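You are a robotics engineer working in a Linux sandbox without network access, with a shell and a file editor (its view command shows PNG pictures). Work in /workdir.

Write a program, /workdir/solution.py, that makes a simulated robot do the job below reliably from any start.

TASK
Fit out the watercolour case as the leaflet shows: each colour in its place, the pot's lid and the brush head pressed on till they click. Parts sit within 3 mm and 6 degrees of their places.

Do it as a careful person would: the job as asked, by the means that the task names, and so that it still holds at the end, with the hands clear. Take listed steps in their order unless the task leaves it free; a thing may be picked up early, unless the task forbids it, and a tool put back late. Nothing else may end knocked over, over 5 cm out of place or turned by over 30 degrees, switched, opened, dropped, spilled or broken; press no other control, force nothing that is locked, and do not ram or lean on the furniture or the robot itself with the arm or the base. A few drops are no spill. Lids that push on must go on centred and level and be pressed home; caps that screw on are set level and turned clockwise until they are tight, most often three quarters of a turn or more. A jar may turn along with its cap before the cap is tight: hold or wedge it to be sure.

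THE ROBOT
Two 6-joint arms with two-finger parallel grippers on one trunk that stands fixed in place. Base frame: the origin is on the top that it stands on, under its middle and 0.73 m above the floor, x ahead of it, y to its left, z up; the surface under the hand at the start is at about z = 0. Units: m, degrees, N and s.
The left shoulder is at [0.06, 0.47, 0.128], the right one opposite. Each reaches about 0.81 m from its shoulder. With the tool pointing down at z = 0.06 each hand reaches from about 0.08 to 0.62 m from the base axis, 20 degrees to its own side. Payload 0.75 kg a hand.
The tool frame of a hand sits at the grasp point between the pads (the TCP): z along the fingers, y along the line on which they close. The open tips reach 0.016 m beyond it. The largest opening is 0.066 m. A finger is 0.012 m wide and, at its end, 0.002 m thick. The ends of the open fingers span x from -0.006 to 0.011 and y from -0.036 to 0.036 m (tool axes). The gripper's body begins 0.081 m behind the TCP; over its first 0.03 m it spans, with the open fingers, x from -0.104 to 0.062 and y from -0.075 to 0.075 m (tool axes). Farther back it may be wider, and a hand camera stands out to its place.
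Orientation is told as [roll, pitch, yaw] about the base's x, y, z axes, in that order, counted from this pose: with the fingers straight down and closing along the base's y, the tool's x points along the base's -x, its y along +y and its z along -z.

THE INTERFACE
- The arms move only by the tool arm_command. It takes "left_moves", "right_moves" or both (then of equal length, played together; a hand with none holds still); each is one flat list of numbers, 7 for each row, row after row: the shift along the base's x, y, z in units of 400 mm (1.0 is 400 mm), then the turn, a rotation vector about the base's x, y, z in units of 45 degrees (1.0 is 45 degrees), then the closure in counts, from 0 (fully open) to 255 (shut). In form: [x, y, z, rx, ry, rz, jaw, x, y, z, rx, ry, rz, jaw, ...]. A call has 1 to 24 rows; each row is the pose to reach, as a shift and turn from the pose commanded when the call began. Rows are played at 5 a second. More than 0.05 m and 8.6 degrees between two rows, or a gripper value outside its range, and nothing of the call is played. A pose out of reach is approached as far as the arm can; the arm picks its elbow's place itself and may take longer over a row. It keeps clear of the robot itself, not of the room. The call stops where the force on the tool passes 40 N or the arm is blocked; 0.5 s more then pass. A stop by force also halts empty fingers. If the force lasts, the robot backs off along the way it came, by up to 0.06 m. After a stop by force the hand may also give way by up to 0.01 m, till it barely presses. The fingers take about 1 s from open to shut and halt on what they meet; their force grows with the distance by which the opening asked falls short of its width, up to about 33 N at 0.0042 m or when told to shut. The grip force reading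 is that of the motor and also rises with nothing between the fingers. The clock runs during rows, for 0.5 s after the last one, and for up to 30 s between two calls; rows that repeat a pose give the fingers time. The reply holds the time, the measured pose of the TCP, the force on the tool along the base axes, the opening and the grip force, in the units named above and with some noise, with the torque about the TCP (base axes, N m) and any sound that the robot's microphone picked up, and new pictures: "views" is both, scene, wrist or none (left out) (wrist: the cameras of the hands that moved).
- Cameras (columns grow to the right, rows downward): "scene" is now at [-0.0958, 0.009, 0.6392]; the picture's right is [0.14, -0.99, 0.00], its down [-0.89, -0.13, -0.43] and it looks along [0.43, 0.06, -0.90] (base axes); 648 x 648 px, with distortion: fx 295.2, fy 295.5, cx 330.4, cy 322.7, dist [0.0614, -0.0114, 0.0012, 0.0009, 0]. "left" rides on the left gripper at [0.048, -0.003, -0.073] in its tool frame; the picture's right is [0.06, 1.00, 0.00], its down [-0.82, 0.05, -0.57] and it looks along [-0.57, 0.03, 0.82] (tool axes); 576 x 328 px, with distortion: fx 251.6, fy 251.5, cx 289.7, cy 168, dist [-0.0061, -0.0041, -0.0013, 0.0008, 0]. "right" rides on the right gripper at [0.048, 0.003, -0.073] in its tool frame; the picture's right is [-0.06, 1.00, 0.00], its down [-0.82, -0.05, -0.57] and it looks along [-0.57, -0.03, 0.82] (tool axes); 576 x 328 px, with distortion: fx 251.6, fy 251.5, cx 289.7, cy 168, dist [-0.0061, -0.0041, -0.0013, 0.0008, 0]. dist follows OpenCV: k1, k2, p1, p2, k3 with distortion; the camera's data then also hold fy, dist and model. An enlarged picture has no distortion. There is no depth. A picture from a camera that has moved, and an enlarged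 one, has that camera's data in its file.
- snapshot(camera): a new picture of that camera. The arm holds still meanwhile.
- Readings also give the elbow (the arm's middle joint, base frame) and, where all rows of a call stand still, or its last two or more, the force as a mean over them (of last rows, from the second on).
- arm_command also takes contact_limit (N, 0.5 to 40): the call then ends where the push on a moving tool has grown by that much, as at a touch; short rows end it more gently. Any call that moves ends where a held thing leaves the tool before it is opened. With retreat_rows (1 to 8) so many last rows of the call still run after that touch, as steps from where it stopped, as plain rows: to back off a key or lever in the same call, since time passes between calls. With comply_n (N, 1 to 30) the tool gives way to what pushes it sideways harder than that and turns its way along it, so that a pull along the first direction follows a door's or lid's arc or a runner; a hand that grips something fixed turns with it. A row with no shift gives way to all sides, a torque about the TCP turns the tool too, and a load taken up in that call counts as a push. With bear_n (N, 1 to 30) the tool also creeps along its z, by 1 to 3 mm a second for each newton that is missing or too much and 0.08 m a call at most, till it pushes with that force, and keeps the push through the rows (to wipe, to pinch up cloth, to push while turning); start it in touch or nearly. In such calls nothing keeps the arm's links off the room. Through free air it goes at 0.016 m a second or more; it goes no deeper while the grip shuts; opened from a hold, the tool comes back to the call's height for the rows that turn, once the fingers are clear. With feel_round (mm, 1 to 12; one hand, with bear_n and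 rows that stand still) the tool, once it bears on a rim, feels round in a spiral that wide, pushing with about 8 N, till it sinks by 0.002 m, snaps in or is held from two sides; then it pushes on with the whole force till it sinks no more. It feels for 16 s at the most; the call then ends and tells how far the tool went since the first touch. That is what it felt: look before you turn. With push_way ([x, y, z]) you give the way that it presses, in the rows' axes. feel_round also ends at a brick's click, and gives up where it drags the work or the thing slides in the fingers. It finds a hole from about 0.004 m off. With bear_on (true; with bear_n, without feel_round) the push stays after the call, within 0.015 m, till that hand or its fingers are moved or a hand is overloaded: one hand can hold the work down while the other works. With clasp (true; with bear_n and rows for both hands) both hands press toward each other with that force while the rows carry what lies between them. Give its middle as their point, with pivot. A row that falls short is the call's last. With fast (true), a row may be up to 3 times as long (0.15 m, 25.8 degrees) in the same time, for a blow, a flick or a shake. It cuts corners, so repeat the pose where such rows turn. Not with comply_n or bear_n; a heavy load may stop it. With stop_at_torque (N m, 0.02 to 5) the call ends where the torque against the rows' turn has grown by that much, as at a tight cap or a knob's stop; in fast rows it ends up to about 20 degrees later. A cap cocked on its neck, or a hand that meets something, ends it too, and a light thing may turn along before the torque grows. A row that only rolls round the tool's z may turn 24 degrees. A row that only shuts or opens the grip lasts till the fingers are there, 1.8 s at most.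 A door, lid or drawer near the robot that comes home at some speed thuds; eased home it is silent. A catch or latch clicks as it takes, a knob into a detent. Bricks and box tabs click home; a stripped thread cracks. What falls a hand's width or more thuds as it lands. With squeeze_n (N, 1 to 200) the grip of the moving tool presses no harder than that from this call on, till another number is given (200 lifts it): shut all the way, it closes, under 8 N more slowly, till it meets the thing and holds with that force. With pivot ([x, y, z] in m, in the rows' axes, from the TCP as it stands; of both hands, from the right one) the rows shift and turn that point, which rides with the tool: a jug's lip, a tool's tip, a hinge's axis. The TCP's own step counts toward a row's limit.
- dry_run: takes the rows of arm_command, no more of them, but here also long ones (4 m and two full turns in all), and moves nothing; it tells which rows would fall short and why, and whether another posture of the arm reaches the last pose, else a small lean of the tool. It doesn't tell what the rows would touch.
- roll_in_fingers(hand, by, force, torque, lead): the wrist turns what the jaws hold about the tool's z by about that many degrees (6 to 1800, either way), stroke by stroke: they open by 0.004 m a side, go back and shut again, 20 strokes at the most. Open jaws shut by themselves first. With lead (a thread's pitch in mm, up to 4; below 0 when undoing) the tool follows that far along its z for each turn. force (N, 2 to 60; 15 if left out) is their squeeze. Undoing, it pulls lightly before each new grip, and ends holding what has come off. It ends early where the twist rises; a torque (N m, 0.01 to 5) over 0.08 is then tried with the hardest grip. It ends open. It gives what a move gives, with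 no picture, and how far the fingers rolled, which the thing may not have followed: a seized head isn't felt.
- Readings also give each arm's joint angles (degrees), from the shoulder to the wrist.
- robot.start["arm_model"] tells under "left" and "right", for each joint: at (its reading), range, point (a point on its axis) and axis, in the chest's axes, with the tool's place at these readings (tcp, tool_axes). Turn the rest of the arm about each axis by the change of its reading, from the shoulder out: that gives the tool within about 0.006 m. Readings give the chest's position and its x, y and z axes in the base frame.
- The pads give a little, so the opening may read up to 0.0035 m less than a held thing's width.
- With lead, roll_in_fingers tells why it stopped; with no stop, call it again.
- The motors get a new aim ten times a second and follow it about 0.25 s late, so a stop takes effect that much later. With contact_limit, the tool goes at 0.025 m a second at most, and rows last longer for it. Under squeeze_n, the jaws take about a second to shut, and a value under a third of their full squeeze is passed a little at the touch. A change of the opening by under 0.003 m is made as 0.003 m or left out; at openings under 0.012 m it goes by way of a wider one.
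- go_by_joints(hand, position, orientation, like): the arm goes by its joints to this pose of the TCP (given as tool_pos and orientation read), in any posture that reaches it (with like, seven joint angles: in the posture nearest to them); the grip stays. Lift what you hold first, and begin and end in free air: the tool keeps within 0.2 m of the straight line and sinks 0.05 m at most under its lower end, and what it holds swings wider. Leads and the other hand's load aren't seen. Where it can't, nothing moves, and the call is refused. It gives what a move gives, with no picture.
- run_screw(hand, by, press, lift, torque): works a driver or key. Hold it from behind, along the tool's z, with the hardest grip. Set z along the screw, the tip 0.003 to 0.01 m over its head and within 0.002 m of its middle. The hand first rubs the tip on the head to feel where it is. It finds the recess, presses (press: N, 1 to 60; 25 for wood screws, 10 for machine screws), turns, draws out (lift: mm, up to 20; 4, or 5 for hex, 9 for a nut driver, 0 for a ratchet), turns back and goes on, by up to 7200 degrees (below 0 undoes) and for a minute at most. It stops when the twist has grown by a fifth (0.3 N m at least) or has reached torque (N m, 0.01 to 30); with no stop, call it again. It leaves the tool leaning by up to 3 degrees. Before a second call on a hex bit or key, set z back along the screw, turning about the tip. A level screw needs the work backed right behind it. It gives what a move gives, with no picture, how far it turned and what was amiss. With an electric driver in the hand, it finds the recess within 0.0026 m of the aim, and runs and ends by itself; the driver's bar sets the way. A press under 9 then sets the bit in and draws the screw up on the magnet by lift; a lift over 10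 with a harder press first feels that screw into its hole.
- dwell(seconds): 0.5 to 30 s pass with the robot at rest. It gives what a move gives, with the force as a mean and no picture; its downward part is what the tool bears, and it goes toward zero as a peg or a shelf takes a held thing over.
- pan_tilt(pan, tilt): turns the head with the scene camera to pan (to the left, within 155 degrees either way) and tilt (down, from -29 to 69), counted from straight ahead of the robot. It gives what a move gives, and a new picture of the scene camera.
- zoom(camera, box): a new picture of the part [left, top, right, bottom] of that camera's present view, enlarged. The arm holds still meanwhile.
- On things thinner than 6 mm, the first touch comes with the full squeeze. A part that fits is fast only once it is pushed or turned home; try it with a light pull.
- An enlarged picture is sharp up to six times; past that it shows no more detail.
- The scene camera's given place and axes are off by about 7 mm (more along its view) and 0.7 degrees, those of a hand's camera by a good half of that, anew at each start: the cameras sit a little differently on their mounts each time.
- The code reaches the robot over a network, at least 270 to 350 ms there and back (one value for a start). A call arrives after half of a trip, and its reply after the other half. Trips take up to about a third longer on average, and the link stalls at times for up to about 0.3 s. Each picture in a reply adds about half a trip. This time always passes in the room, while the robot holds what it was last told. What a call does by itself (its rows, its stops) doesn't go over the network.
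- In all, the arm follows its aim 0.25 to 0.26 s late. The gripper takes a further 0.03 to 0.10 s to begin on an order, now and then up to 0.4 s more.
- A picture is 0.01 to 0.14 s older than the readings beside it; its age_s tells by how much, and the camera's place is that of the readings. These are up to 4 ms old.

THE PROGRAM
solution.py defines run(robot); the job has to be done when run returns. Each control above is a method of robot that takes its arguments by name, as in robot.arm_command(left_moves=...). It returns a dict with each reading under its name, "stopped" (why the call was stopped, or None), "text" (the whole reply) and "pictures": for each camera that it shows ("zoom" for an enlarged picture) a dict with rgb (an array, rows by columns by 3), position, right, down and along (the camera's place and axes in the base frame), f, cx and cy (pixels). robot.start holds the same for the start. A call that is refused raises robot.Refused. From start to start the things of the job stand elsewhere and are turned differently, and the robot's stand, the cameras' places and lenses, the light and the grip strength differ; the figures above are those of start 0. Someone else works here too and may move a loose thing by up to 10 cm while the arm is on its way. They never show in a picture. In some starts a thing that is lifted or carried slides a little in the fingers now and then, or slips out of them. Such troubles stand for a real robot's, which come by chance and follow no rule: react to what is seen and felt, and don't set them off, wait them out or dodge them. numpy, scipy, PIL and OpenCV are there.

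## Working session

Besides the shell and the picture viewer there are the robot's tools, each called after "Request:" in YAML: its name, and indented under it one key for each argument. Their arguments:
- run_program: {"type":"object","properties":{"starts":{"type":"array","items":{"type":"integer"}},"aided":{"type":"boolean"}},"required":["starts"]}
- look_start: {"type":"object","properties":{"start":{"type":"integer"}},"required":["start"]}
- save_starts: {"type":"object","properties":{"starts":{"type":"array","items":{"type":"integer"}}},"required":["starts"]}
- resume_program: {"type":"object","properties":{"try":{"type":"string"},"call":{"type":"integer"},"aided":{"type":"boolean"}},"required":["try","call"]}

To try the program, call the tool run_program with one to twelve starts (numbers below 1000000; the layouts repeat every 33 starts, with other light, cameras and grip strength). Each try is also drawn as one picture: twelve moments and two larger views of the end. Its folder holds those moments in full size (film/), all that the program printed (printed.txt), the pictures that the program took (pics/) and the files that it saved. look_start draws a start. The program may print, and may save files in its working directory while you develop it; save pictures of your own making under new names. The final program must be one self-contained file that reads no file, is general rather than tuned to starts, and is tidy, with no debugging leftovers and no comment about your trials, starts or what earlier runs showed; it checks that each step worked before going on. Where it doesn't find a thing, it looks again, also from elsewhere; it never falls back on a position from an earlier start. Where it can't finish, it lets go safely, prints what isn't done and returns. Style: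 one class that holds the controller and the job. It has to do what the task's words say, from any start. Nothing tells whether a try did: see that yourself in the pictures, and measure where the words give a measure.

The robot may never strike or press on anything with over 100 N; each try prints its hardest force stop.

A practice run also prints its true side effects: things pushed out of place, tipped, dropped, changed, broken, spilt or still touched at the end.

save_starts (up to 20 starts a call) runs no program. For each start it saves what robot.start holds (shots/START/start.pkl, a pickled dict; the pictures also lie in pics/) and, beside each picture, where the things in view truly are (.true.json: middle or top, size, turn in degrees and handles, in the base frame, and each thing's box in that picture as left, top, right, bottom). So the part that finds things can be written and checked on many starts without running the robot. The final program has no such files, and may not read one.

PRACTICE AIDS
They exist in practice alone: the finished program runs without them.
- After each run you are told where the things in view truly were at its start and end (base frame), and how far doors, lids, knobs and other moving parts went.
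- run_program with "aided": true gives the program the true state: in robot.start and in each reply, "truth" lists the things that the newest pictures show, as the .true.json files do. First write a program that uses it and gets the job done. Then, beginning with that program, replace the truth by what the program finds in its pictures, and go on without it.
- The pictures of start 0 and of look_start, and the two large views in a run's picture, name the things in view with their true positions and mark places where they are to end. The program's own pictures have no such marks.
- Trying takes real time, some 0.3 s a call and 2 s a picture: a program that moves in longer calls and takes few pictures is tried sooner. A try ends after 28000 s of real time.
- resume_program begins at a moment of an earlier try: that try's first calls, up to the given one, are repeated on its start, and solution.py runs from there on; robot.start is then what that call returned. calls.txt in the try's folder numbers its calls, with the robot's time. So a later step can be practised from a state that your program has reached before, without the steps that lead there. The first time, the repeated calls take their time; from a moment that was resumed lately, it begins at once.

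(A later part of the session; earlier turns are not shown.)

View /tmp/a.png

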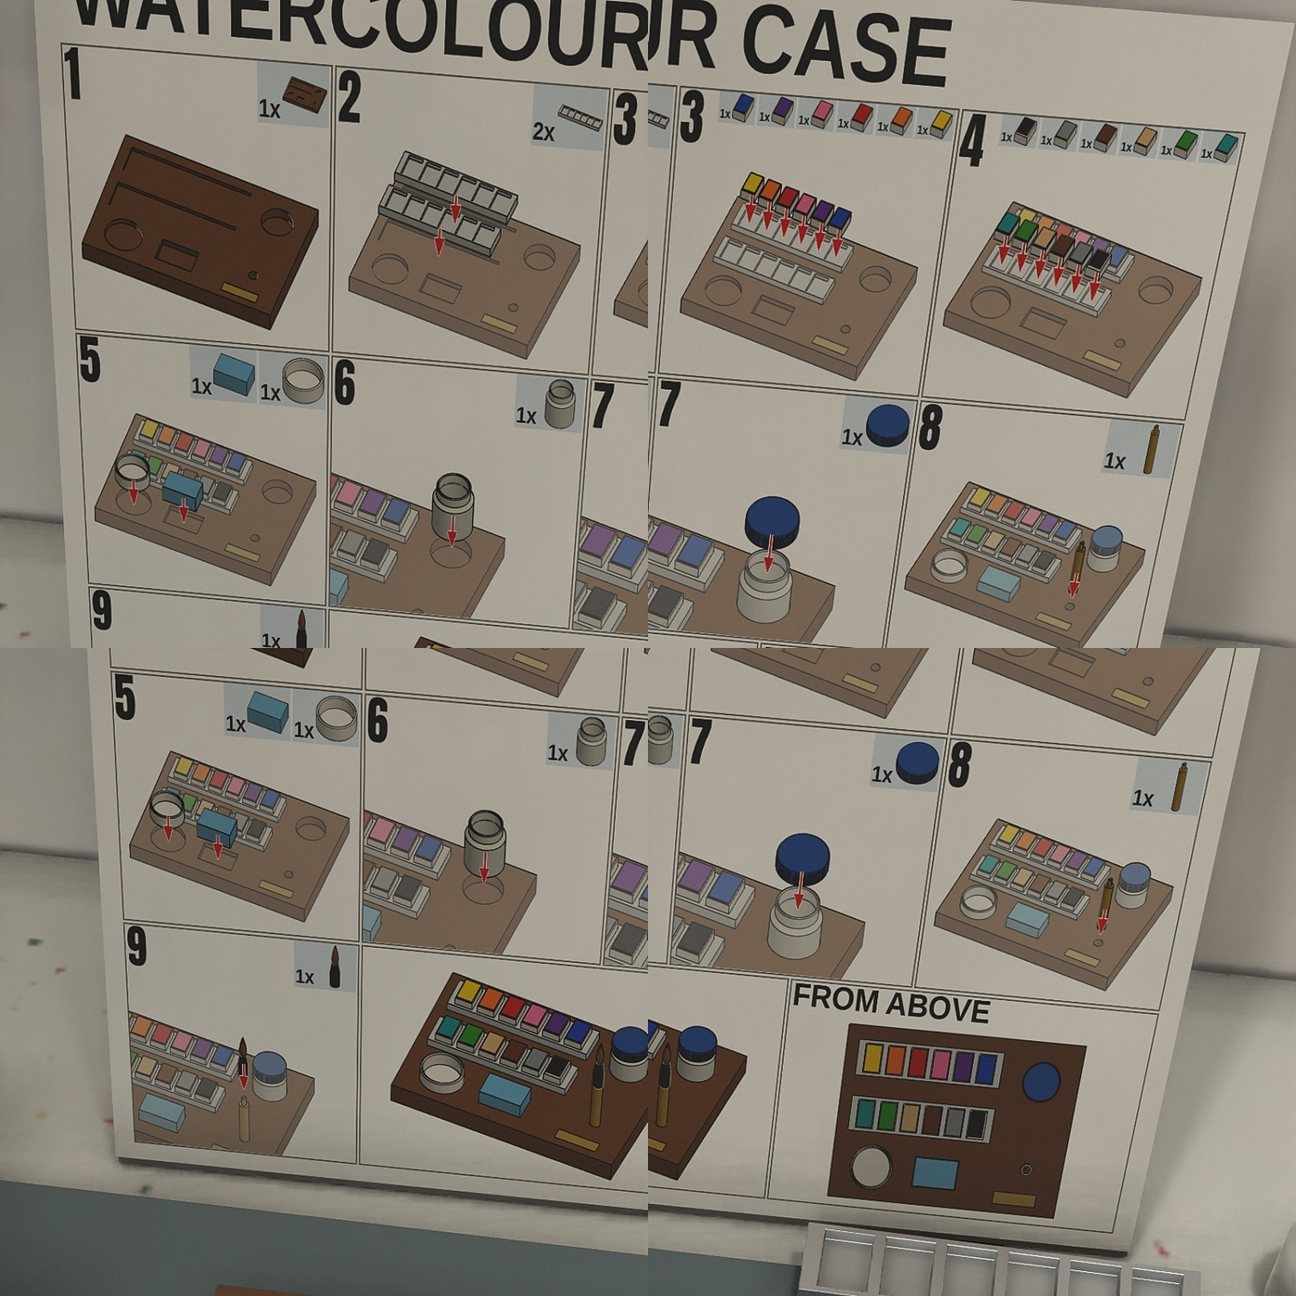

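View /tmp/b.png

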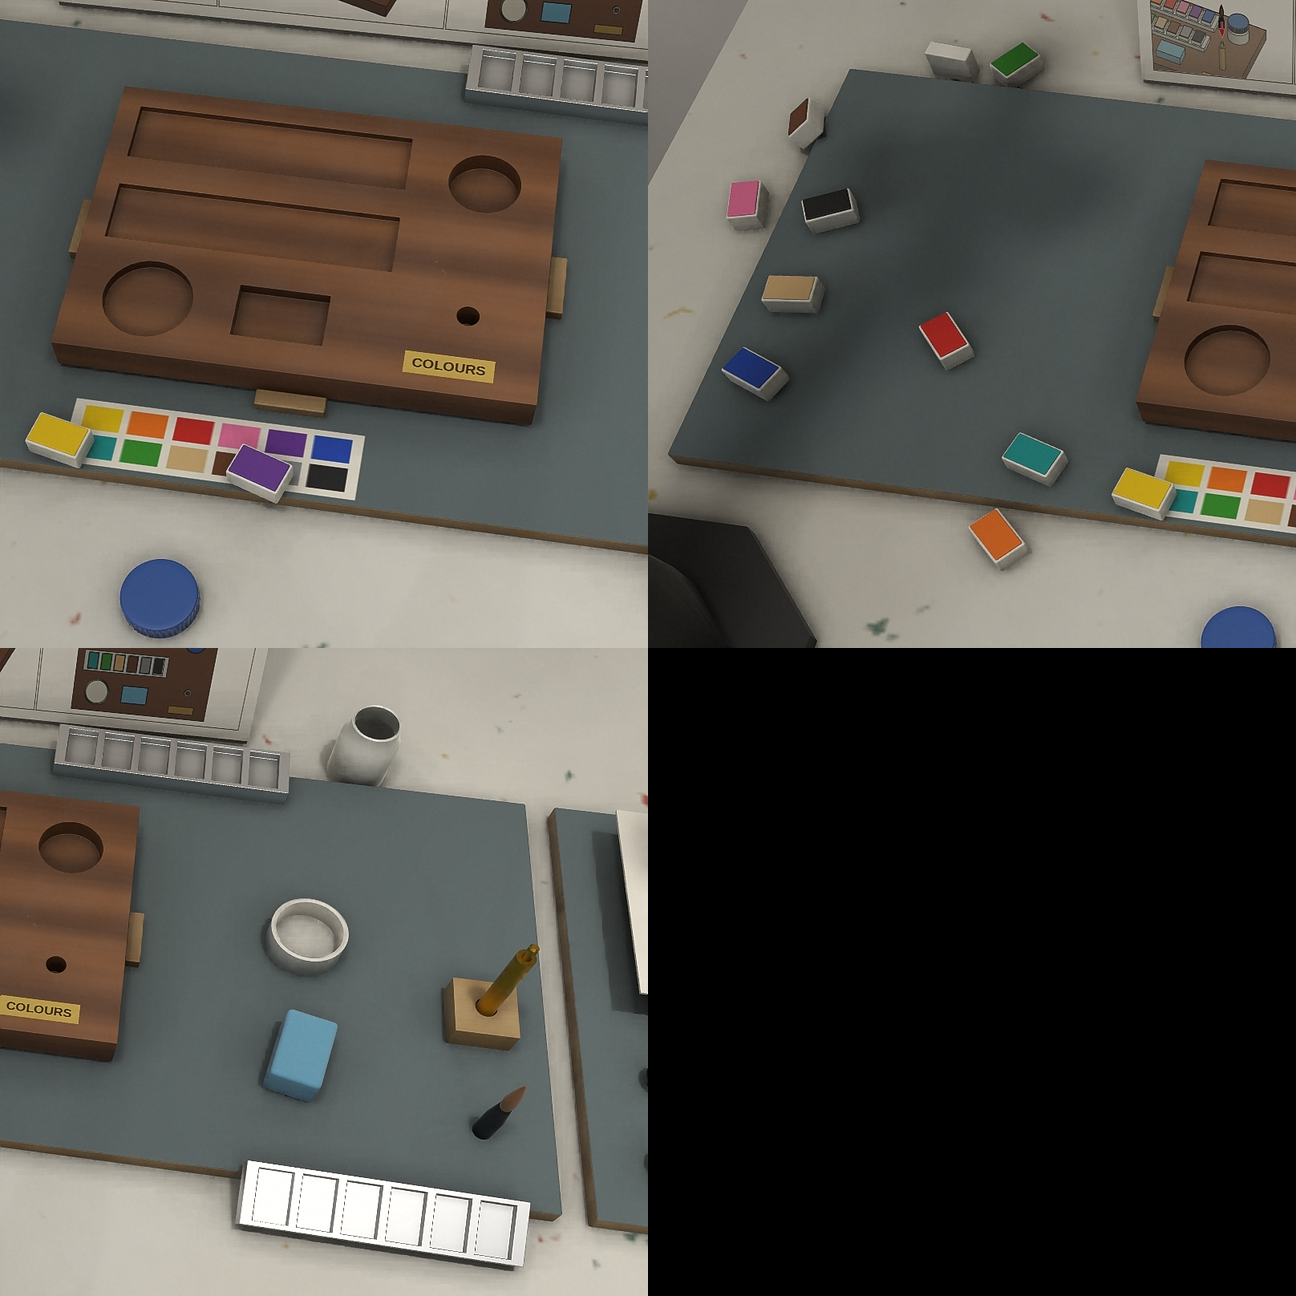

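```bash
cd /workdir; ls shots/1 shots/1/pics; python - <<'EOF'
import json,pickle
from PIL import Image
for s in range(12):
    seen={}
    for c in ['scene','left','right']:
        t=json.load(open(f'shots/{s}/pics/000_{c}.true.json'))
        if s==0 and c=='scene': print(str(t)[:1500])
        if isinstance(t,dict): t=t.get('things',t)
        for o in t: seen[(o['name'],tuple(o.get('centre',o.get('top',[]))))]=o
    d=pickle.load(open(f'shots/{s}/start.pkl','rb'))
    print(s,d['left_tool_pos'],d['right_tool_pos'],d['head pan, tilt'],d['chest position'])
    for o in seen.values():
        if s<4 or o.get('tilt',0)>0 or 'paint' not in o['name']: print('   ',{k:v for k,v in o.items() if k not in ('box',)})
EOF
```

```text
shots/1:
pics
start.pkl

shots/1/pics:
000_left.json
000_left.png
000_left.true.json
000_right.json
000_right.png
000_right.true.json
000_scene.json
000_scene.png
000_scene.true.json
{'time_s': 0.0, 'things': [{'name': 'pan carrier', 'centre': [0.512, -0.074, 0.018], 'size': [0.166, 0.038, 0.012], 'yaw': -91.0, 'tilt': 0, 'foot_top_z': [0.012, 0.024], 'box': [357, 210, 421, 232]}, {'name': 'pan carrier', 'centre': [0.185, -0.22, 0.013], 'size': [0.166, 0.038, 0.012], 'yaw': -91.0, 'tilt': 21, 'foot_top_z': [0.0, 0.025], 'box': [405, 325, 484, 353]}, {'name': 'yellow paint pan', 'centre': [0.213, 0.203, 0.019], 'size': [0.02, 0.031, 0.014], 'yaw': 167.0, 'tilt': 0, 'foot_top_z': [0.012, 0.026], 'box': [256, 296, 272, 309]}, {'name': 'orange paint pan', 'centre': [0.177, 0.283, 0.007], 'size': [0.02, 0.031, 0.014], 'yaw': 138.0, 'tilt': 0, 'foot_top_z': [0.0, 0.014], 'box': [220, 305, 236, 321]}, {'name': 'red paint pan', 'centre': [0.3, 0.349, 0.019], 'size': [0.02, 0.031, 0.014], 'yaw': -46.0, 'tilt': 0, 'foot_top_z': [0.012, 0.026], 'box': [207, 257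, 222, 272]}, {'name': 'pink paint pan', 'centre': [0.394, 0.52, 0.007], 'size': [0.02, 0.031, 0.014], 'yaw': -74.0, 'tilt': 0, 'foot_top_z': [0.0, 0.014], 'box': [158, 224, 170, 236]}, {'name': 'purple paint pan', 'centre': [0.209, 0.091, 0.019], 'size': [0.02, 0.031, 0.014], 'yaw': 162.0, 'tilt': 0, 'foot_top_z': [0.012, 0.026], 'box': [302, 303, 318, 316]}, {'name': 'blue paint pan', 'centre': [0.259, 0.456, 0.019], 'size': [0.02, 0.031, 0.014], 'yaw': -21.0, 'tilt': 0, 'foot_top_z': [0.012, 0.026], 'box': [158, 266, 175, 279]}, {'name': 'teal paint pan', 'centre': [0.226, 0.272, 0.019], 'size': [0.02, 0.03
0 [0.3549, 0.3816, 0.2974] [0.3948, -0.469, 0.2022] [8.0, 64.5] [0.0001, 0.0002, 0.1281]
    {'name': 'pan carrier', 'centre': [0.512, -0.074, 0.018], 'size': [0.166, 0.038, 0.012], 'yaw': -91.0, 'tilt': 0, 'foot_top_z': [0.012, 0.024]}
    {'name': 'pan carrier', 'centre': [0.185, -0.22, 0.013], 'size': [0.166, 0.038, 0.012], 'yaw': -91.0, 'tilt': 21, 'foot_top_z': [0.0, 0.025]}
    {'name': 'yellow paint pan', 'centre': [0.213, 0.203, 0.019], 'size': [0.02, 0.031, 0.014], 'yaw': 167.0, 'tilt': 0, 'foot_top_z': [0.012, 0.026]}
    {'name': 'orange paint pan', 'centre': [0.177, 0.283, 0.007], 'size': [0.02, 0.031, 0.014], 'yaw': 138.0, 'tilt': 0, 'foot_top_z': [0.0, 0.014]}
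    {'name': 'red paint pan', 'centre': [0.3, 0.349, 0.019], 'size': [0.02, 0.031, 0.014], 'yaw': -46.0, 'tilt': 0, 'foot_top_z': [0.012, 0.026]}
    {'name': 'pink paint pan', 'centre': [0.394, 0.52, 0.007], 'size': [0.02, 0.031, 0.014], 'yaw': -74.0, 'tilt': 0, 'foot_top_z': [0.0, 0.014]}
    {'name': 'purple paint pan', 'centre': [0.209, 0.091, 0.019], 'size': [0.02, 0.031, 0.014], 'yaw': 162.0, 'tilt': 0, 'foot_top_z': [0.012, 0.026]}
    {'name': 'blue paint pan', 'centre': [0.259, 0.456, 0.019], 'size': [0.02, 0.031, 0.014], 'yaw': -21.0, 'tilt': 0, 'foot_top_z': [0.012, 0.026]}
    {'name': 'teal paint pan', 'centre': [0.226, 0.272, 0.019], 'size': [0.02, 0.031, 0.014], 'yaw': 163.0, 'tilt': 0, 'foot_top_z': [0.012, 0.026]}
    {'name': 'green paint pan', 'centre': [0.545, 0.379, 0.007], 'size': [0.02, 0.031, 0.014], 'yaw': 55.0, 'tilt': 0, 'foot_top_z': [0.0, 0.014]}
    {'name': 'beige paint pan', 'centre': [0.32, 0.455, 0.019], 'size': [0.02, 0.031, 0.014], 'yaw': 7.0, 'tilt': 0, 'foot_top_z': [0.012, 0.026]}
    {'name': 'brown paint pan', 'centre': [0.464, 0.502, 0.014], 'size': [0.02, 0.031, 0.014], 'yaw': -58.0, 'tilt': 33, 'foot_top_z': [-0.001, 0.028]}
    {'name': 'grey paint pan', 'centre': [0.539, 0.423, 0.01], 'size': [0.02, 0.031, 0.014], 'yaw': 154.0, 'tilt': 90, 'foot_top_z': [0.0, 0.02]}
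    {'name': 'black paint pan', 'centre': [0.388, 0.455, 0.019], 'size': [0.02, 0.031, 0.014], 'yaw': 28.0, 'tilt': 0, 'foot_top_z': [0.012, 0.026]}
    {'name': 'mixing dish', 'centre': [0.372, -0.171, 0.021], 'size': [0.05, 0.05, 0.018], 'yaw': 10.0, 'tilt': 0, 'foot_top_z': [0.012, 0.03]}
    {'name': 'blotting block', 'centre': [0.28, -0.168, 0.023], 'size': [0.05, 0.032, 0.022], 'yaw': 167.0, 'tilt': 0, 'foot_top_z': [0.012, 0.034]}
1 [0.3217, 0.2677, 0.2639] [0.2865, -0.0087, 0.226] [12.6, 58.7] [-0.0, -0.0, 0.1283]
    {'name': 'pan carrier', 'centre': [0.471, -0.199, 0.018], 'size': [0.166, 0.038, 0.012], 'yaw': 82.0, 'tilt': 0, 'foot_top_z': [0.012, 0.024]}
    {'name': 'pan carrier', 'centre': [0.405, -0.183, 0.018], 'size': [0.166, 0.038, 0.012], 'yaw': -90.0, 'tilt': 0, 'foot_top_z': [0.012, 0.024]}
    {'name': 'yellow paint pan', 'centre': [0.34, 0.5, 0.015], 'size': [0.02, 0.031, 0.014], 'yaw': -145.0, 'tilt': 33, 'foot_top_z': [-0.001, 0.031]}
    {'name': 'orange paint pan', 'centre': [0.205, 0.328, 0.019], 'size': [0.02, 0.031, 0.014], 'yaw': 159.0, 'tilt': 0, 'foot_top_z': [0.012, 0.026]}
    {'name': 'red paint pan', 'centre': [0.539, 0.415, 0.007], 'size': [0.02, 0.031, 0.014], 'yaw': 172.0, 'tilt': 0, 'foot_top_z': [0.0, 0.014]}
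    {'name': 'pink paint pan', 'centre': [0.242, 0.513, 0.007], 'size': [0.02, 0.031, 0.014], 'yaw': 30.0, 'tilt': 0, 'foot_top_z': [0.0, 0.014]}
    {'name': 'purple paint pan', 'centre': [0.389, 0.467, 0.019], 'size': [0.02, 0.031, 0.014], 'yaw': 173.0, 'tilt': 0, 'foot_top_z': [0.012, 0.026]}
    {'name': 'blue paint pan', 'centre': [0.389, 0.349, 0.019], 'size': [0.02, 0.031, 0.014], 'yaw': -96.0, 'tilt': 0, 'foot_top_z': [0.012, 0.026]}
    {'name': 'teal paint pan', 'centre': [0.221, 0.396, 0.019], 'size': [0.02, 0.031, 0.014], 'yaw': 170.0, 'tilt': 0, 'foot_top_z': [0.012, 0.026]}
    {'name': 'green paint pan', 'centre': [0.291, 0.453, 0.019], 'size': [0.02, 0.031, 0.014], 'yaw': 76.0, 'tilt': 0, 'foot_top_z': [0.012, 0.026]}
    {'name': 'beige paint pan', 'centre': [0.324, 0.26, 0.019], 'size': [0.02, 0.031, 0.014], 'yaw': 42.0, 'tilt': 0, 'foot_top_z': [0.012, 0.026]}
    {'name': 'brown paint pan', 'centre': [0.435, 0.471, 0.019], 'size': [0.02, 0.031, 0.014], 'yaw': 10.0, 'tilt': 0, 'foot_top_z': [0.012, 0.026]}
    {'name': 'grey paint pan', 'centre': [0.49, 0.406, 0.019], 'size': [0.02, 0.031, 0.014], 'yaw': 25.0, 'tilt': 0, 'foot_top_z': [0.012, 0.026]}
    {'name': 'black paint pan', 'centre': [0.163, 0.222, 0.007], 'size': [0.02, 0.031, 0.014], 'yaw': 93.0, 'tilt': 0, 'foot_top_z': [0.0, 0.014]}
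    {'name': 'mixing dish', 'centre': [0.32, -0.135, 0.021], 'size': [0.05, 0.05, 0.018], 'yaw': -169.0, 'tilt': 0, 'foot_top_z': [0.012, 0.03]}
    {'name': 'blotting block', 'centre': [0.206, 0.141, 0.023], 'size': [0.05, 0.032, 0.022], 'yaw': -31.0, 'tilt': 0, 'foot_top_z': [0.012, 0.034]}
2 [0.2773, 0.3144, 0.3485] [0.2866, -0.0118, 0.226] [10.3, 62.1] [0.0001, -0.0, 0.128]
    {'name': 'pan carrier', 'centre': [0.522, -0.249, 0.018], 'size': [0.166, 0.038, 0.012], 'yaw': 26.0, 'tilt': 8, 'foot_top_z': [0.0, 0.036]}
    {'name': 'pan carrier', 'centre': [0.391, -0.242, 0.018], 'size': [0.166, 0.038, 0.012], 'yaw': -98.0, 'tilt': 0, 'foot_top_z': [0.012, 0.024]}
    {'name': 'yellow paint pan', 'centre': [0.457, 0.3, 0.019], 'size': [0.02, 0.031, 0.014], 'yaw': -40.0, 'tilt': 0, 'foot_top_z': [0.012, 0.026]}
    {'name': 'orange paint pan', 'centre': [0.525, 0.485, 0.017], 'size': [0.02, 0.031, 0.014], 'yaw': -108.0, 'tilt': 43, 'foot_top_z': [-0.001, 0.034]}
    {'name': 'red paint pan', 'centre': [0.356, 0.498, 0.015], 'size': [0.02, 0.031, 0.014], 'yaw': -180.0, 'tilt': 46, 'foot_top_z': [-0.001, 0.031]}
    {'name': 'pink paint pan', 'centre': [0.187, 0.346, 0.013], 'size': [0.02, 0.031, 0.014], 'yaw': 114.0, 'tilt': 25, 'foot_top_z': [-0.001, 0.027]}
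    {'name': 'purple paint pan', 'centre': [0.372, 0.285, 0.019], 'size': [0.02, 0.031, 0.014], 'yaw': -78.0, 'tilt': 0, 'foot_top_z': [0.012, 0.026]}
    {'name': 'blue paint pan', 'centre': [0.34, 0.438, 0.019], 'size': [0.02, 0.031, 0.014], 'yaw': 152.0, 'tilt': 0, 'foot_top_z': [0.012, 0.026]}
    {'name': 'teal paint pan', 'centre': [0.242, 0.514, 0.007], 'size': [0.02, 0.031, 0.014], 'yaw': 128.0, 'tilt': 0, 'foot_top_z': [0.0, 0.014]}
    {'name': 'green paint pan', 'centre': [0.418, 0.362, 0.019], 'size': [0.02, 0.031, 0.014], 'yaw': -16.0, 'tilt': 0, 'foot_top_z': [0.012, 0.026]}
    {'name': 'beige paint pan', 'centre': [0.209, 0.085, 0.019], 'size': [0.02, 0.031, 0.014], 'yaw': 9.0, 'tilt': 0, 'foot_top_z': [0.012, 0.026]}
    {'name': 'brown paint pan', 'centre': [0.202, 0.206, 0.019], 'size': [0.02, 0.031, 0.014], 'yaw': 28.0, 'tilt': 0, 'foot_top_z': [0.012, 0.026]}
    {'name': 'grey paint pan', 'centre': [0.159, 0.264, 0.007], 'size': [0.02, 0.031, 0.014], 'yaw': -117.0, 'tilt': 0, 'foot_top_z': [0.0, 0.014]}
    {'name': 'black paint pan', 'centre': [0.393, 0.546, 0.007], 'size': [0.02, 0.031, 0.014], 'yaw': -142.0, 'tilt': 0, 'foot_top_z': [0.0, 0.014]}
    {'name': 'mixing dish', 'centre': [0.32, -0.104, 0.021], 'size': [0.05, 0.05, 0.018], 'yaw': -147.0, 'tilt': 0, 'foot_top_z': [0.012, 0.03]}
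    {'name': 'blotting block', 'centre': [0.175, -0.162, 0.017], 'size': [0.05, 0.032, 0.022], 'yaw': -167.0, 'tilt': 16, 'foot_top_z': [-0.001, 0.035]}
3 [0.39, 0.2913, 0.2522] [0.3434, -0.0765, 0.2504] [4.3, 61.0] [0.0003, 0.0001, 0.1282]
    {'name': 'pan carrier', 'centre': [0.531, -0.268, 0.017], 'size': [0.166, 0.038, 0.012], 'yaw': -27.0, 'tilt': 7, 'foot_top_z': [0.0, 0.033]}
    {'name': 'pan carrier', 'centre': [0.405, -0.233, 0.018], 'size': [0.166, 0.038, 0.012], 'yaw': -90.0, 'tilt': 0, 'foot_top_z': [0.012, 0.024]}
    {'name': 'yellow paint pan', 'centre': [0.504, 0.097, 0.019], 'size': [0.02, 0.031, 0.014], 'yaw': 173.0, 'tilt': 0, 'foot_top_z': [0.012, 0.026]}
    {'name': 'orange paint pan', 'centre': [0.336, 0.353, 0.019], 'size': [0.02, 0.031, 0.014], 'yaw': 82.0, 'tilt': 0, 'foot_top_z': [0.012, 0.026]}
    {'name': 'red paint pan', 'centre': [0.204, 0.212, 0.019], 'size': [0.02, 0.031, 0.014], 'yaw': -15.0, 'tilt': 0, 'foot_top_z': [0.012, 0.026]}
    {'name': 'pink paint pan', 'centre': [0.261, 0.308, 0.019], 'size': [0.02, 0.031, 0.014], 'yaw': -131.0, 'tilt': 0, 'foot_top_z': [0.012, 0.026]}
    {'name': 'purple paint pan', 'centre': [0.22, 0.261, 0.019], 'size': [0.02, 0.031, 0.014], 'yaw': -113.0, 'tilt': 0, 'foot_top_z': [0.012, 0.026]}
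    {'name': 'blue paint pan', 'centre': [0.544, 0.35, 0.007], 'size': [0.02, 0.031, 0.014], 'yaw': -2.0, 'tilt': 0, 'foot_top_z': [0.0, 0.014]}
    {'name': 'teal paint pan', 'centre': [0.219, 0.441, 0.019], 'size': [0.02, 0.031, 0.014], 'yaw': -10.0, 'tilt': 0, 'foot_top_z': [0.012, 0.026]}
    {'name': 'green paint pan', 'centre': [0.164, 0.338, 0.007], 'size': [0.02, 0.031, 0.014], 'yaw': -161.0, 'tilt': 0, 'foot_top_z': [0.0, 0.014]}
    {'name': 'beige paint pan', 'centre': [0.487, 0.201, 0.019], 'size': [0.02, 0.031, 0.014], 'yaw': 95.0, 'tilt': 0, 'foot_top_z': [0.012, 0.026]}
    {'name': 'brown paint pan', 'centre': [0.547, 0.274, 0.007], 'size': [0.02, 0.031, 0.014], 'yaw': -96.0, 'tilt': 0, 'foot_top_z': [0.0, 0.014]}
    {'name': 'grey paint pan', 'centre': [0.363, 0.212, 0.019], 'size': [0.02, 0.031, 0.014], 'yaw': -133.0, 'tilt': 0, 'foot_top_z': [0.012, 0.026]}
    {'name': 'black paint pan', 'centre': [0.27, 0.228, 0.019], 'size': [0.02, 0.031, 0.014], 'yaw': 176.0, 'tilt': 0, 'foot_top_z': [0.012, 0.026]}
    {'name': 'mixing dish', 'centre': [0.211, -0.002, 0.021], 'size': [0.05, 0.05, 0.018], 'yaw': 158.0, 'tilt': 0, 'foot_top_z': [0.012, 0.03]}
    {'name': 'blotting block', 'centre': [0.18, -0.285, 0.017], 'size': [0.05, 0.032, 0.022], 'yaw': -74.0, 'tilt': 31, 'foot_top_z': [-0.001, 0.034]}
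4 [0.3357, 0.1083, 0.2268] [0.3294, -0.1245, 0.2273] [6.6, 54.7] [-0.0, -0.0002, 0.1281]
    {'name': 'pan carrier', 'centre': [0.543, -0.291, 0.015], 'size': [0.166, 0.038, 0.012], 'yaw': 59.0, 'tilt': 8, 'foot_top_z': [0.0, 0.029]}
    {'name': 'pan carrier', 'centre': [0.405, -0.233, 0.018], 'size': [0.166, 0.038, 0.012], 'yaw': -90.0, 'tilt': 0, 'foot_top_z': [0.012, 0.024]}
    {'name': 'orange paint pan', 'centre': [0.506, 0.459, 0.012], 'size': [0.02, 0.031, 0.014], 'yaw': -35.0, 'tilt': 25, 'foot_top_z': [0.0, 0.025]}
    {'name': 'pink paint pan', 'centre': [0.188, 0.265, 0.014], 'size': [0.02, 0.031, 0.014], 'yaw': 75.0, 'tilt': 33, 'foot_top_z': [-0.001, 0.028]}
    {'name': 'mixing dish', 'centre': [0.205, -0.073, 0.021], 'size': [0.05, 0.05, 0.018], 'yaw': -20.0, 'tilt': 0, 'foot_top_z': [0.012, 0.03]}
    {'name': 'blotting block', 'centre': [0.239, -0.214, 0.023], 'size': [0.05, 0.032, 0.022], 'yaw': 135.0, 'tilt': 0, 'foot_top_z': [0.012, 0.034]}
5 [0.3367, 0.388, 0.3017] [0.2877, -0.0021, 0.2257] [19.8, 61.2] [-0.0, -0.0, 0.1279]
    {'name': 'pan carrier', 'centre': [0.475, -0.133, 0.018], 'size': [0.166, 0.038, 0.012], 'yaw': -90.0, 'tilt': 0, 'foot_top_z': [0.012, 0.024]}
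    {'name': 'pan carrier', 'centre': [0.405, -0.133, 0.018], 'size': [0.166, 0.038, 0.012], 'yaw': -90.0, 'tilt': 0, 'foot_top_z': [0.012, 0.024]}
    {'name': 'yellow paint pan', 'centre': [0.321, 0.549, 0.015], 'size': [0.02, 0.031, 0.014], 'yaw': 42.0, 'tilt': 36, 'foot_top_z': [-0.001, 0.031]}
    {'name': 'red paint pan', 'centre': [0.535, 0.302, 0.016], 'size': [0.02, 0.031, 0.014], 'yaw': 98.0, 'tilt': 90, 'foot_top_z': [0.0, 0.031]}
    {'name': 'purple paint pan', 'centre': [0.426, 0.558, 0.012], 'size': [0.02, 0.031, 0.014], 'yaw': -162.0, 'tilt': 26, 'foot_top_z': [0.0, 0.025]}
    {'name': 'blue paint pan', 'centre': [0.514, 0.562, 0.01], 'size': [0.02, 0.031, 0.014], 'yaw': 134.0, 'tilt': 90, 'foot_top_z': [0.0, 0.02]}
    {'name': 'mixing dish', 'centre': [0.156, -0.065, 0.009], 'size': [0.05, 0.05, 0.018], 'yaw': -51.0, 'tilt': 0, 'foot_top_z': [0.0, 0.018]}
    {'name': 'blotting block', 'centre': [0.327, -0.121, 0.023], 'size': [0.05, 0.032, 0.022], 'yaw': -157.0, 'tilt': 0, 'foot_top_z': [0.012, 0.034]}
6 [0.2949, 0.297, 0.3265] [0.287, -0.0196, 0.2258] [9.8, 57.8] [0.0, 0.0, 0.128]
    {'name': 'pan carrier', 'centre': [0.521, -0.241, 0.018], 'size': [0.166, 0.038, 0.012], 'yaw': 120.0, 'tilt': 12, 'foot_top_z': [0.0, 0.036]}
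    {'name': 'pan carrier', 'centre': [0.405, -0.183, 0.018], 'size': [0.166, 0.038, 0.012], 'yaw': -90.0, 'tilt': 0, 'foot_top_z': [0.012, 0.024]}
    {'name': 'orange paint pan', 'centre': [0.443, 0.505, 0.013], 'size': [0.02, 0.031, 0.014], 'yaw': 22.0, 'tilt': 25, 'foot_top_z': [-0.001, 0.027]}
    {'name': 'mixing dish', 'centre': [0.255, -0.188, 0.021], 'size': [0.05, 0.05, 0.018], 'yaw': -121.0, 'tilt': 0, 'foot_top_z': [0.012, 0.03]}
    {'name': 'blotting block', 'centre': [0.206, 0.15, 0.023], 'size': [0.05, 0.032, 0.022], 'yaw': 167.0, 'tilt': 0, 'foot_top_z': [0.012, 0.034]}
7 [0.3596, 0.3281, 0.2993] [0.2869, -0.0199, 0.2257] [9.0, 58.8] [-0.0002, 0.0, 0.128]
    {'name': 'pan carrier', 'centre': [0.543, -0.255, 0.015], 'size': [0.166, 0.038, 0.012], 'yaw': -169.0, 'tilt': 6, 'foot_top_z': [0.0, 0.031]}
    {'name': 'pan carrier', 'centre': [0.405, -0.183, 0.018], 'size': [0.166, 0.038, 0.012], 'yaw': -90.0, 'tilt': 0, 'foot_top_z': [0.012, 0.024]}
    {'name': 'brown paint pan', 'centre': [0.193, 0.168, 0.015], 'size': [0.02, 0.031, 0.014], 'yaw': -135.0, 'tilt': 36, 'foot_top_z': [-0.001, 0.031]}
    {'name': 'mixing dish', 'centre': [0.5, -0.072, 0.021], 'size': [0.05, 0.05, 0.018], 'yaw': 89.0, 'tilt': 0, 'foot_top_z': [0.012, 0.03]}
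    {'name': 'blotting block', 'centre': [0.181, 0.104, 0.018], 'size': [0.05, 0.032, 0.022], 'yaw': 141.0, 'tilt': 16, 'foot_top_z': [-0.001, 0.037]}
8 [0.2704, 0.3206, 0.3261] [0.287, -0.0041, 0.2256] [14.7, 58.6] [-0.0, 0.0001, 0.128]
    {'name': 'pan carrier', 'centre': [0.569, -0.148, 0.014], 'size': [0.166, 0.038, 0.012], 'yaw': 25.0, 'tilt': 5, 'foot_top_z': [0.0, 0.027]}
    {'name': 'pan carrier', 'centre': [0.405, -0.133, 0.018], 'size': [0.166, 0.038, 0.012], 'yaw': -90.0, 'tilt': 0, 'foot_top_z': [0.012, 0.024]}
    {'name': 'mixing dish', 'centre': [0.336, -0.172, 0.021], 'size': [0.05, 0.05, 0.018], 'yaw': 127.0, 'tilt': 0, 'foot_top_z': [0.012, 0.03]}
    {'name': 'blotting block', 'centre': [0.185, 0.143, 0.019], 'size': [0.05, 0.032, 0.022], 'yaw': 153.0, 'tilt': 18, 'foot_top_z': [-0.001, 0.038]}
9 [0.2755, 0.3155, 0.3151] [0.395, -0.4701, 0.2023] [12.4, 63.4] [-0.0, -0.0001, 0.1281]
    {'name': 'pan carrier', 'centre': [0.61, -0.215, 0.006], 'size': [0.166, 0.038, 0.012], 'yaw': -89.0, 'tilt': 0, 'foot_top_z': [0.0, 0.012]}
    {'name': 'pan carrier', 'centre': [0.4, -0.133, 0.018], 'size': [0.166, 0.038, 0.012], 'yaw': -17.0, 'tilt': 0, 'foot_top_z': [0.012, 0.024]}
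    {'name': 'orange paint pan', 'centre': [0.377, 0.499, 0.015], 'size': [0.02, 0.031, 0.014], 'yaw': 49.0, 'tilt': 39, 'foot_top_z': [-0.001, 0.031]}
    {'name': 'black paint pan', 'centre': [0.296, 0.509, 0.01], 'size': [0.02, 0.031, 0.014], 'yaw': 111.0, 'tilt': 90, 'foot_top_z': [0.0, 0.02]}
    {'name': 'mixing dish', 'centre': [0.168, -0.088, 0.009], 'size': [0.05, 0.05, 0.018], 'yaw': 161.0, 'tilt': 0, 'foot_top_z': [0.0, 0.018]}
    {'name': 'blotting block', 'centre': [0.201, 0.089, 0.023], 'size': [0.05, 0.032, 0.022], 'yaw': -119.0, 'tilt': 0, 'foot_top_z': [0.012, 0.034]}
10 [0.2902, 0.302, 0.2986] [0.3947, -0.469, 0.2021] [14.4, 66.1] [-0.0002, 0.0, 0.128]
    {'name': 'pan carrier', 'centre': [0.475, -0.133, 0.018], 'size': [0.166, 0.038, 0.012], 'yaw': -90.0, 'tilt': 0, 'foot_top_z': [0.012, 0.024]}
    {'name': 'pan carrier', 'centre': [0.405, -0.133, 0.018], 'size': [0.166, 0.038, 0.012], 'yaw': -90.0, 'tilt': 0, 'foot_top_z': [0.012, 0.024]}
    {'name': 'mixing dish', 'centre': [0.566, -0.163, 0.009], 'size': [0.05, 0.05, 0.018], 'yaw': -97.0, 'tilt': 0, 'foot_top_z': [0.0, 0.018]}
    {'name': 'blotting block', 'centre': [0.166, 0.137, 0.011], 'size': [0.05, 0.032, 0.022], 'yaw': -157.0, 'tilt': 0, 'foot_top_z': [0.0, 0.022]}
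11 [0.3165, 0.2741, 0.2769] [0.3947, -0.4696, 0.2021] [10.4, 51.5] [0.0, -0.0001, 0.128]
    {'name': 'pan carrier', 'centre': [0.475, -0.183, 0.018], 'size': [0.166, 0.038, 0.012], 'yaw': -90.0, 'tilt': 0, 'foot_top_z': [0.012, 0.024]}
    {'name': 'pan carrier', 'centre': [0.405, -0.183, 0.018], 'size': [0.166, 0.038, 0.012], 'yaw': -90.0, 'tilt': 0, 'foot_top_z': [0.012, 0.024]}
    {'name': 'mixing dish', 'centre': [0.162, -0.134, 0.009], 'size': [0.05, 0.05, 0.018], 'yaw': 179.0, 'tilt': 0, 'foot_top_z': [0.0, 0.018]}
    {'name': 'blotting block', 'centre': [0.495, 0.013, 0.023], 'size': [0.05, 0.032, 0.022], 'yaw': -169.0, 'tilt': 0, 'foot_top_z': [0.012, 0.034]}
```

```bash
cd /workdir; python - <<'EOF'
import pickle,numpy as np
from PIL import Image
ims=[]
for s in range(12):
    d=pickle.load(open(f'shots/{s}/start.pkl','rb'))
    im=Image.fromarray(d['pictures']['scene']['rgb']).crop((100,20,580,420))
    ims.append(im)
    print(s,d['pictures']['scene']['position'],d['pictures']['scene']['f'])
M=Image.new('RGB',(480*3,400*4))
for k,i in enumerate(ims): M.paste(i,((k%3)*480,(k//3)*400))
M.save('/tmp/a.png')
EOF
```

```text
0 [-0.0958  0.009   0.6392] 295.2
1 [-0.0894  0.0158  0.6461] 253.8
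2 [-0.093   0.0121  0.642 ] 277.1
3 [-0.0907  0.0053  0.6433] 328.2
4 [-0.0834  0.0089  0.6514] 239.9
5 [-0.095   0.0235  0.6429] 243.8
6 [-0.0875  0.0125  0.6473] 240.6
7 [-0.0887  0.0114  0.646 ] 292.3
8 [-0.0899  0.0183  0.6462] 307.6
9 [-0.0952  0.0143  0.6404] 252.7
10 [-0.0993  0.0156  0.6374] 266.6
11 [-0.0806  0.0145  0.6558] 306.2
```

View /tmp/a.png

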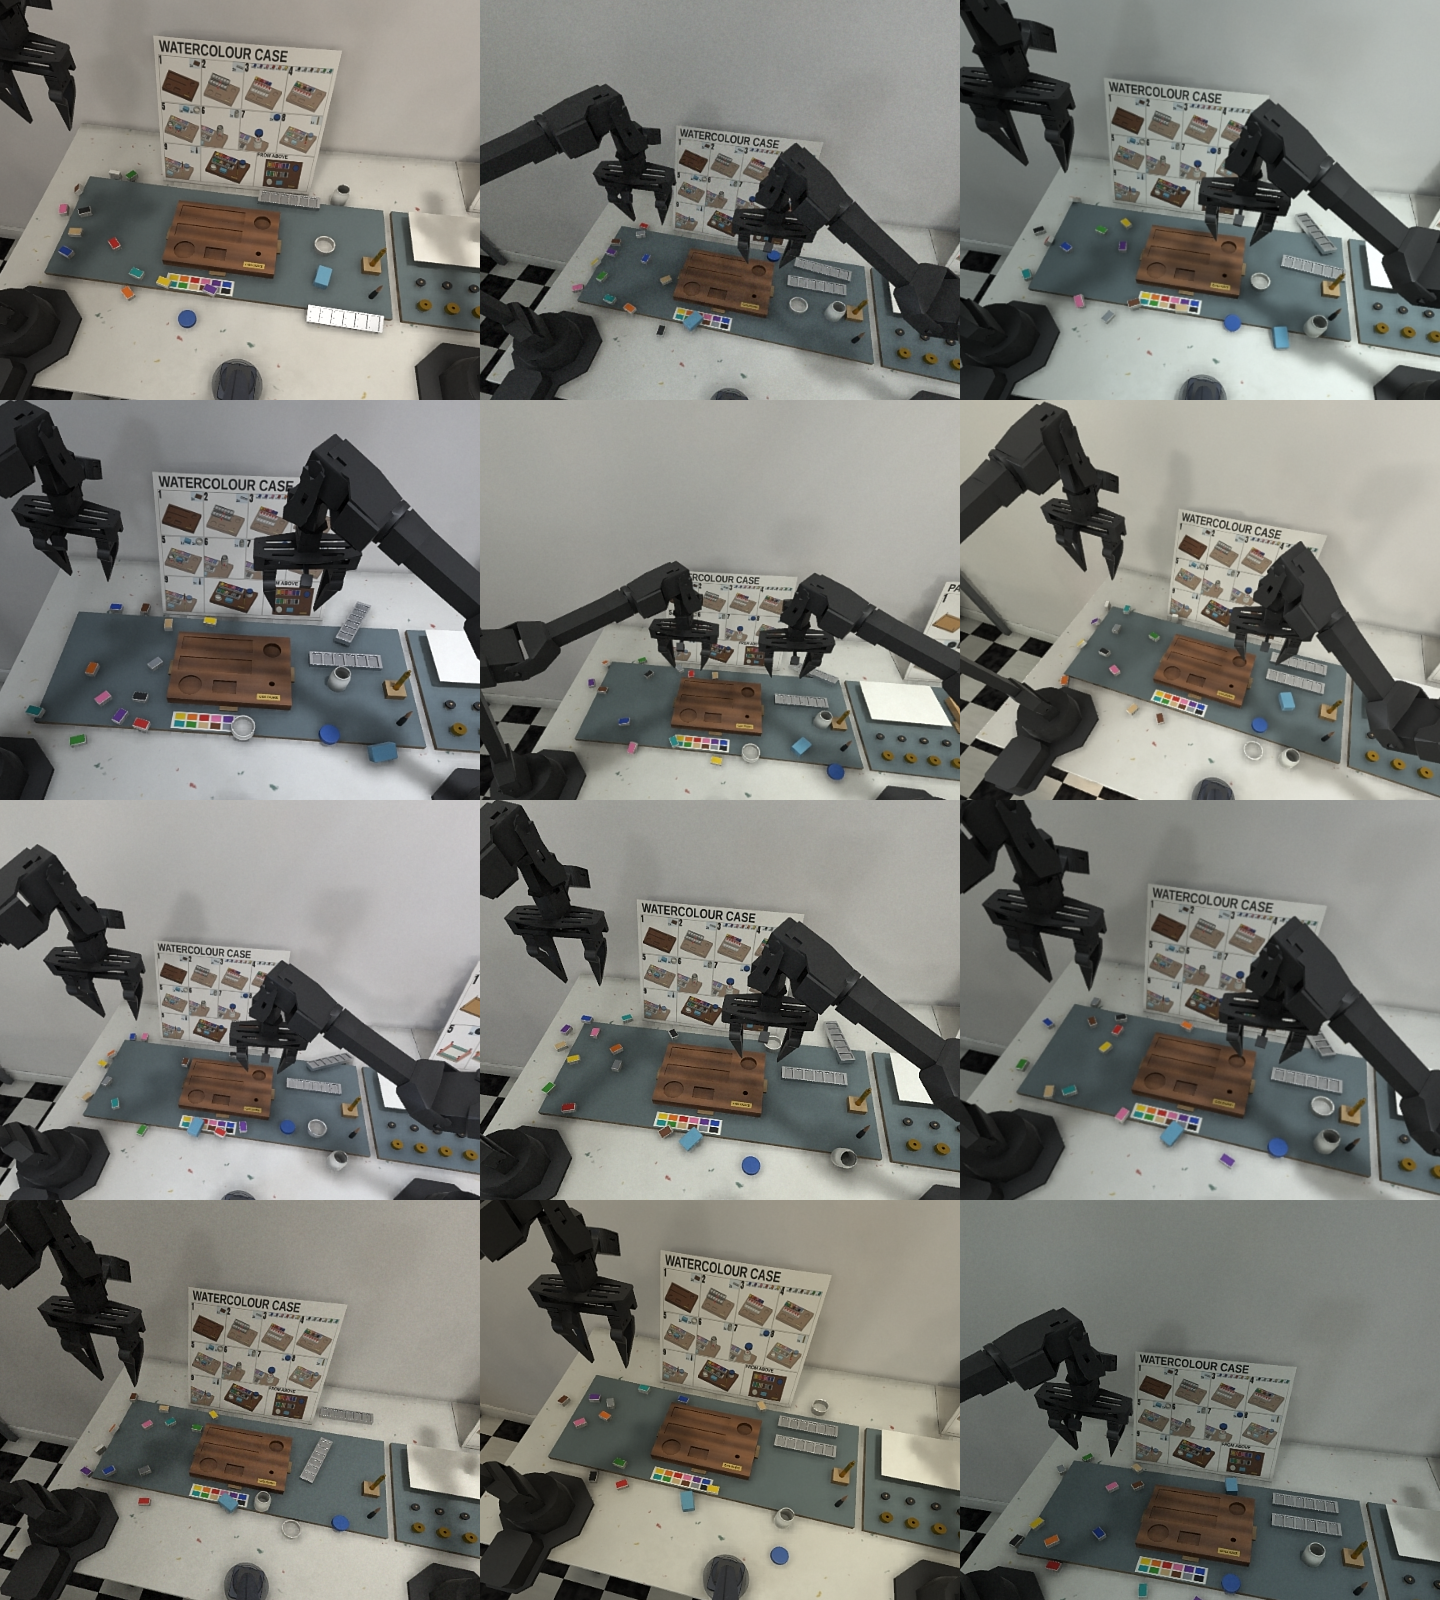

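```bash
cd /workdir; cat > solution.py <<'EOF'
import pickle
def run(robot):
    for i,b in enumerate([[420,185,470,235],[455,255,505,335],[262,315,312,365],[270,210,385,300],[355,195,425,245],[400,245,450,315],[265,215,335,285],[320,225,390,305],[200,250,230,280]]):
        r=robot.zoom(camera='scene',box=b)
        print(i,r['text'],[ (t['name']) for t in r['truth']])
        for t in r['truth']:
            if 'paint' not in t['name']: print('    ',t)
    r=robot.snapshot(camera='right')
    print(r['text'],r['truth'])
    r=robot.dwell(seconds=0.5)
    print(r)
EOF
```

```text
(no output)
```

Request:
run_program:
  starts: [0]
  aided: true

```text
start 0: the program ran to its end; ended at 6 s after 11 calls; force stops 0; side effects: none; picture: runs/003_start0/film.png
truly, at the start (base frame, m): pan carrier middle [0.512, -0.074, 0.018], turned -91.0 degrees; pan carrier middle [0.185, -0.22, 0.013], turned -91.0 degrees; yellow paint pan middle [0.213, 0.203, 0.019], turned 167.0 degrees; orange paint pan middle [0.177, 0.283, 0.007], turned 138.0 degrees; red paint pan middle [0.3, 0.349, 0.019], turned -46.0 degrees; pink paint pan middle [0.394, 0.52, 0.007], turned -74.0 degrees; purple paint pan middle [0.209, 0.091, 0.019], turned 162.0 degrees; blue paint pan middle [0.259, 0.456, 0.019], turned -21.0 degrees; teal paint pan middle [0.226, 0.272, 0.019], turned 163.0 degrees; green paint pan middle [0.545, 0.379, 0.007], turned 55.0 degrees; beige paint pan middle [0.32, 0.455, 0.019], turned 7.0 degrees; brown paint pan middle [0.464, 0.502, 0.014], turned -58.0 degrees; grey paint pan middle [0.539, 0.423, 0.01], turned 154.0 degrees; black paint pan middle [0.388, 0.455, 0.019], turned 28.0 degrees; mixing dish middle [0.372, -0.171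, 0.021], turned 10.0 degrees; blotting block middle [0.28, -0.168, 0.023], turned 167.0 degrees
truly, at the end (base frame, m): pan carrier middle [0.512, -0.074, 0.018], turned -91.0 degrees; pan carrier middle [0.185, -0.22, 0.013], turned -91.0 degrees; yellow paint pan middle [0.213, 0.203, 0.019], turned 167.0 degrees; orange paint pan middle [0.177, 0.283, 0.007], turned 138.0 degrees; red paint pan middle [0.3, 0.349, 0.019], turned -46.0 degrees; pink paint pan middle [0.394, 0.52, 0.007], turned -74.0 degrees; purple paint pan middle [0.209, 0.091, 0.019], turned 162.0 degrees; blue paint pan middle [0.259, 0.456, 0.019], turned -21.0 degrees; teal paint pan middle [0.226, 0.272, 0.019], turned 163.0 degrees; green paint pan middle [0.545, 0.379, 0.007], turned 55.0 degrees; beige paint pan middle [0.32, 0.455, 0.019], turned 7.0 degrees; brown paint pan middle [0.464, 0.502, 0.014], turned -58.0 degrees; grey paint pan middle [0.539, 0.423, 0.01], turned 154.0 degrees; black paint pan middle [0.388, 0.455, 0.019], turned 28.0 degrees; mixing dish middle [0.372, -0.171, 0.021], turned 10.0 degrees; blotting block middle [0.28, -0.168, 0.023], turned 167.0 degrees
, 0.431], 'chest position': [0.0001, 0.0002, 0.1281], 'chest axes': [[1.0, 0.0, 0.0], [0.0, 1.0, 0.0], [0.0, 0.0, 1.0]], 'head pan, tilt': [8.0, 64.5], 'truth': [{'name': 'pan carrier', 'centre': [0.512, -0.074, 0.018], 'size': [0.166, 0.038, 0.012], 'yaw': -91.0, 'tilt': 0, 'foot_top_z': [0.012, 0.024]}, {'name': 'pan carrier', 'centre': [0.185, -0.22, 0.013], 'size': [0.166, 0.038, 0.012], 'yaw': -91.0, 'tilt': 21, 'foot_top_z': [0.0, 0.025]}, {'name': 'yellow paint pan', 'centre': [0.213, 0.203, 0.019], 'size': [0.02, 0.031, 0.014], 'yaw': 167.0, 'tilt': 0, 'foot_top_z': [0.012, 0.026]}, {'name':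 'orange paint pan', 'centre': [0.177, 0.283, 0.007], 'size': [0.02, 0.031, 0.014], 'yaw': 138.0, 'tilt': 0, 'foot_top_z': [0.0, 0.014]}, {'name': 'red paint pan', 'centre': [0.3, 0.349, 0.019], 'size': [0.02, 0.031, 0.014], 'yaw': -46.0, 'tilt': 0, 'foot_top_z': [0.012, 0.026]}, {'name': 'pink paint pan', 'centre': [0.394, 0.52, 0.007], 'size': [0.02, 0.031, 0.014], 'yaw': -74.0, 'tilt': 0, 'foot_top_z': [0.0, 0.014]}, {'name': 'purple paint pan', 'centre': [0.209, 0.091, 0.019], 'size': [0.02, 0.031, 0.014], 'yaw': 162.0, 'tilt': 0, 'foot_top_z': [0.012, 0.026]}, {'name': 'blue paint pan', 'centre': [0.259, 0.456, 0.019], 'size': [0.02, 0.031, 0.014], 'yaw': -21.0, 'tilt': 0, 'foot_top_z': [0.012, 0.026]}, {'name': 'teal paint pan', 'centre': [0.226, 0.272, 0.019], 'size': [0.02, 0.031, 0.014], 'yaw': 163.0, 'tilt': 0, 'foot_top_z': [0.012, 0.026]}, {'name': 'green paint pan', 'centre': [0.545, 0.379, 0.007], 'size': [0.02, 0.031, 0.014], 'yaw': 55.0, 'tilt': 0, 'foot_top_z': [0.0, 0.014]}, {'name': 'beige paint pan', 'centre': [0.32, 0.455, 0.019], 'size': [0.02, 0.031, 0.014], 'yaw': 7.0, 'tilt': 0, 'foot_top_z': [0.012, 0.026]}, {'name': 'brown paint pan', 'centre': [0.464, 0.502, 0.014], 'size': [0.02, 0.031, 0.014], 'yaw': -58.0, 'tilt': 33, 'foot_top_z': [-0.001, 0.028]}, {'name': 'grey paint pan', 'centre': [0.539, 0.423, 0.01], 'size': [0.02, 0.031, 0.014], 'yaw': 154.0, 'tilt': 90, 'foot_top_z': [0.0, 0.02]}, {'name': 'black paint pan', 'centre': [0.388, 0.455, 0.019], 'size': [0.02, 0.031, 0.014], 'yaw': 28.0, 'tilt': 0, 'foot_top_z': [0.012, 0.026]}, {'name': 'mixing dish', 'centre': [0.372, -0.171, 0.021], 'size': [0.05, 0.05, 0.018], 'yaw': 10.0, 'tilt': 0, 'foot_top_z': [0.012, 0.03]}, {'name': 'blotting block', 'centre': [0.28, -0.168, 0.023], 'size': [0.05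, 0.032, 0.022], 'yaw': 167.0, 'tilt': 0, 'foot_top_z': [0.012, 0.034]}], 'pictures': {}}
```

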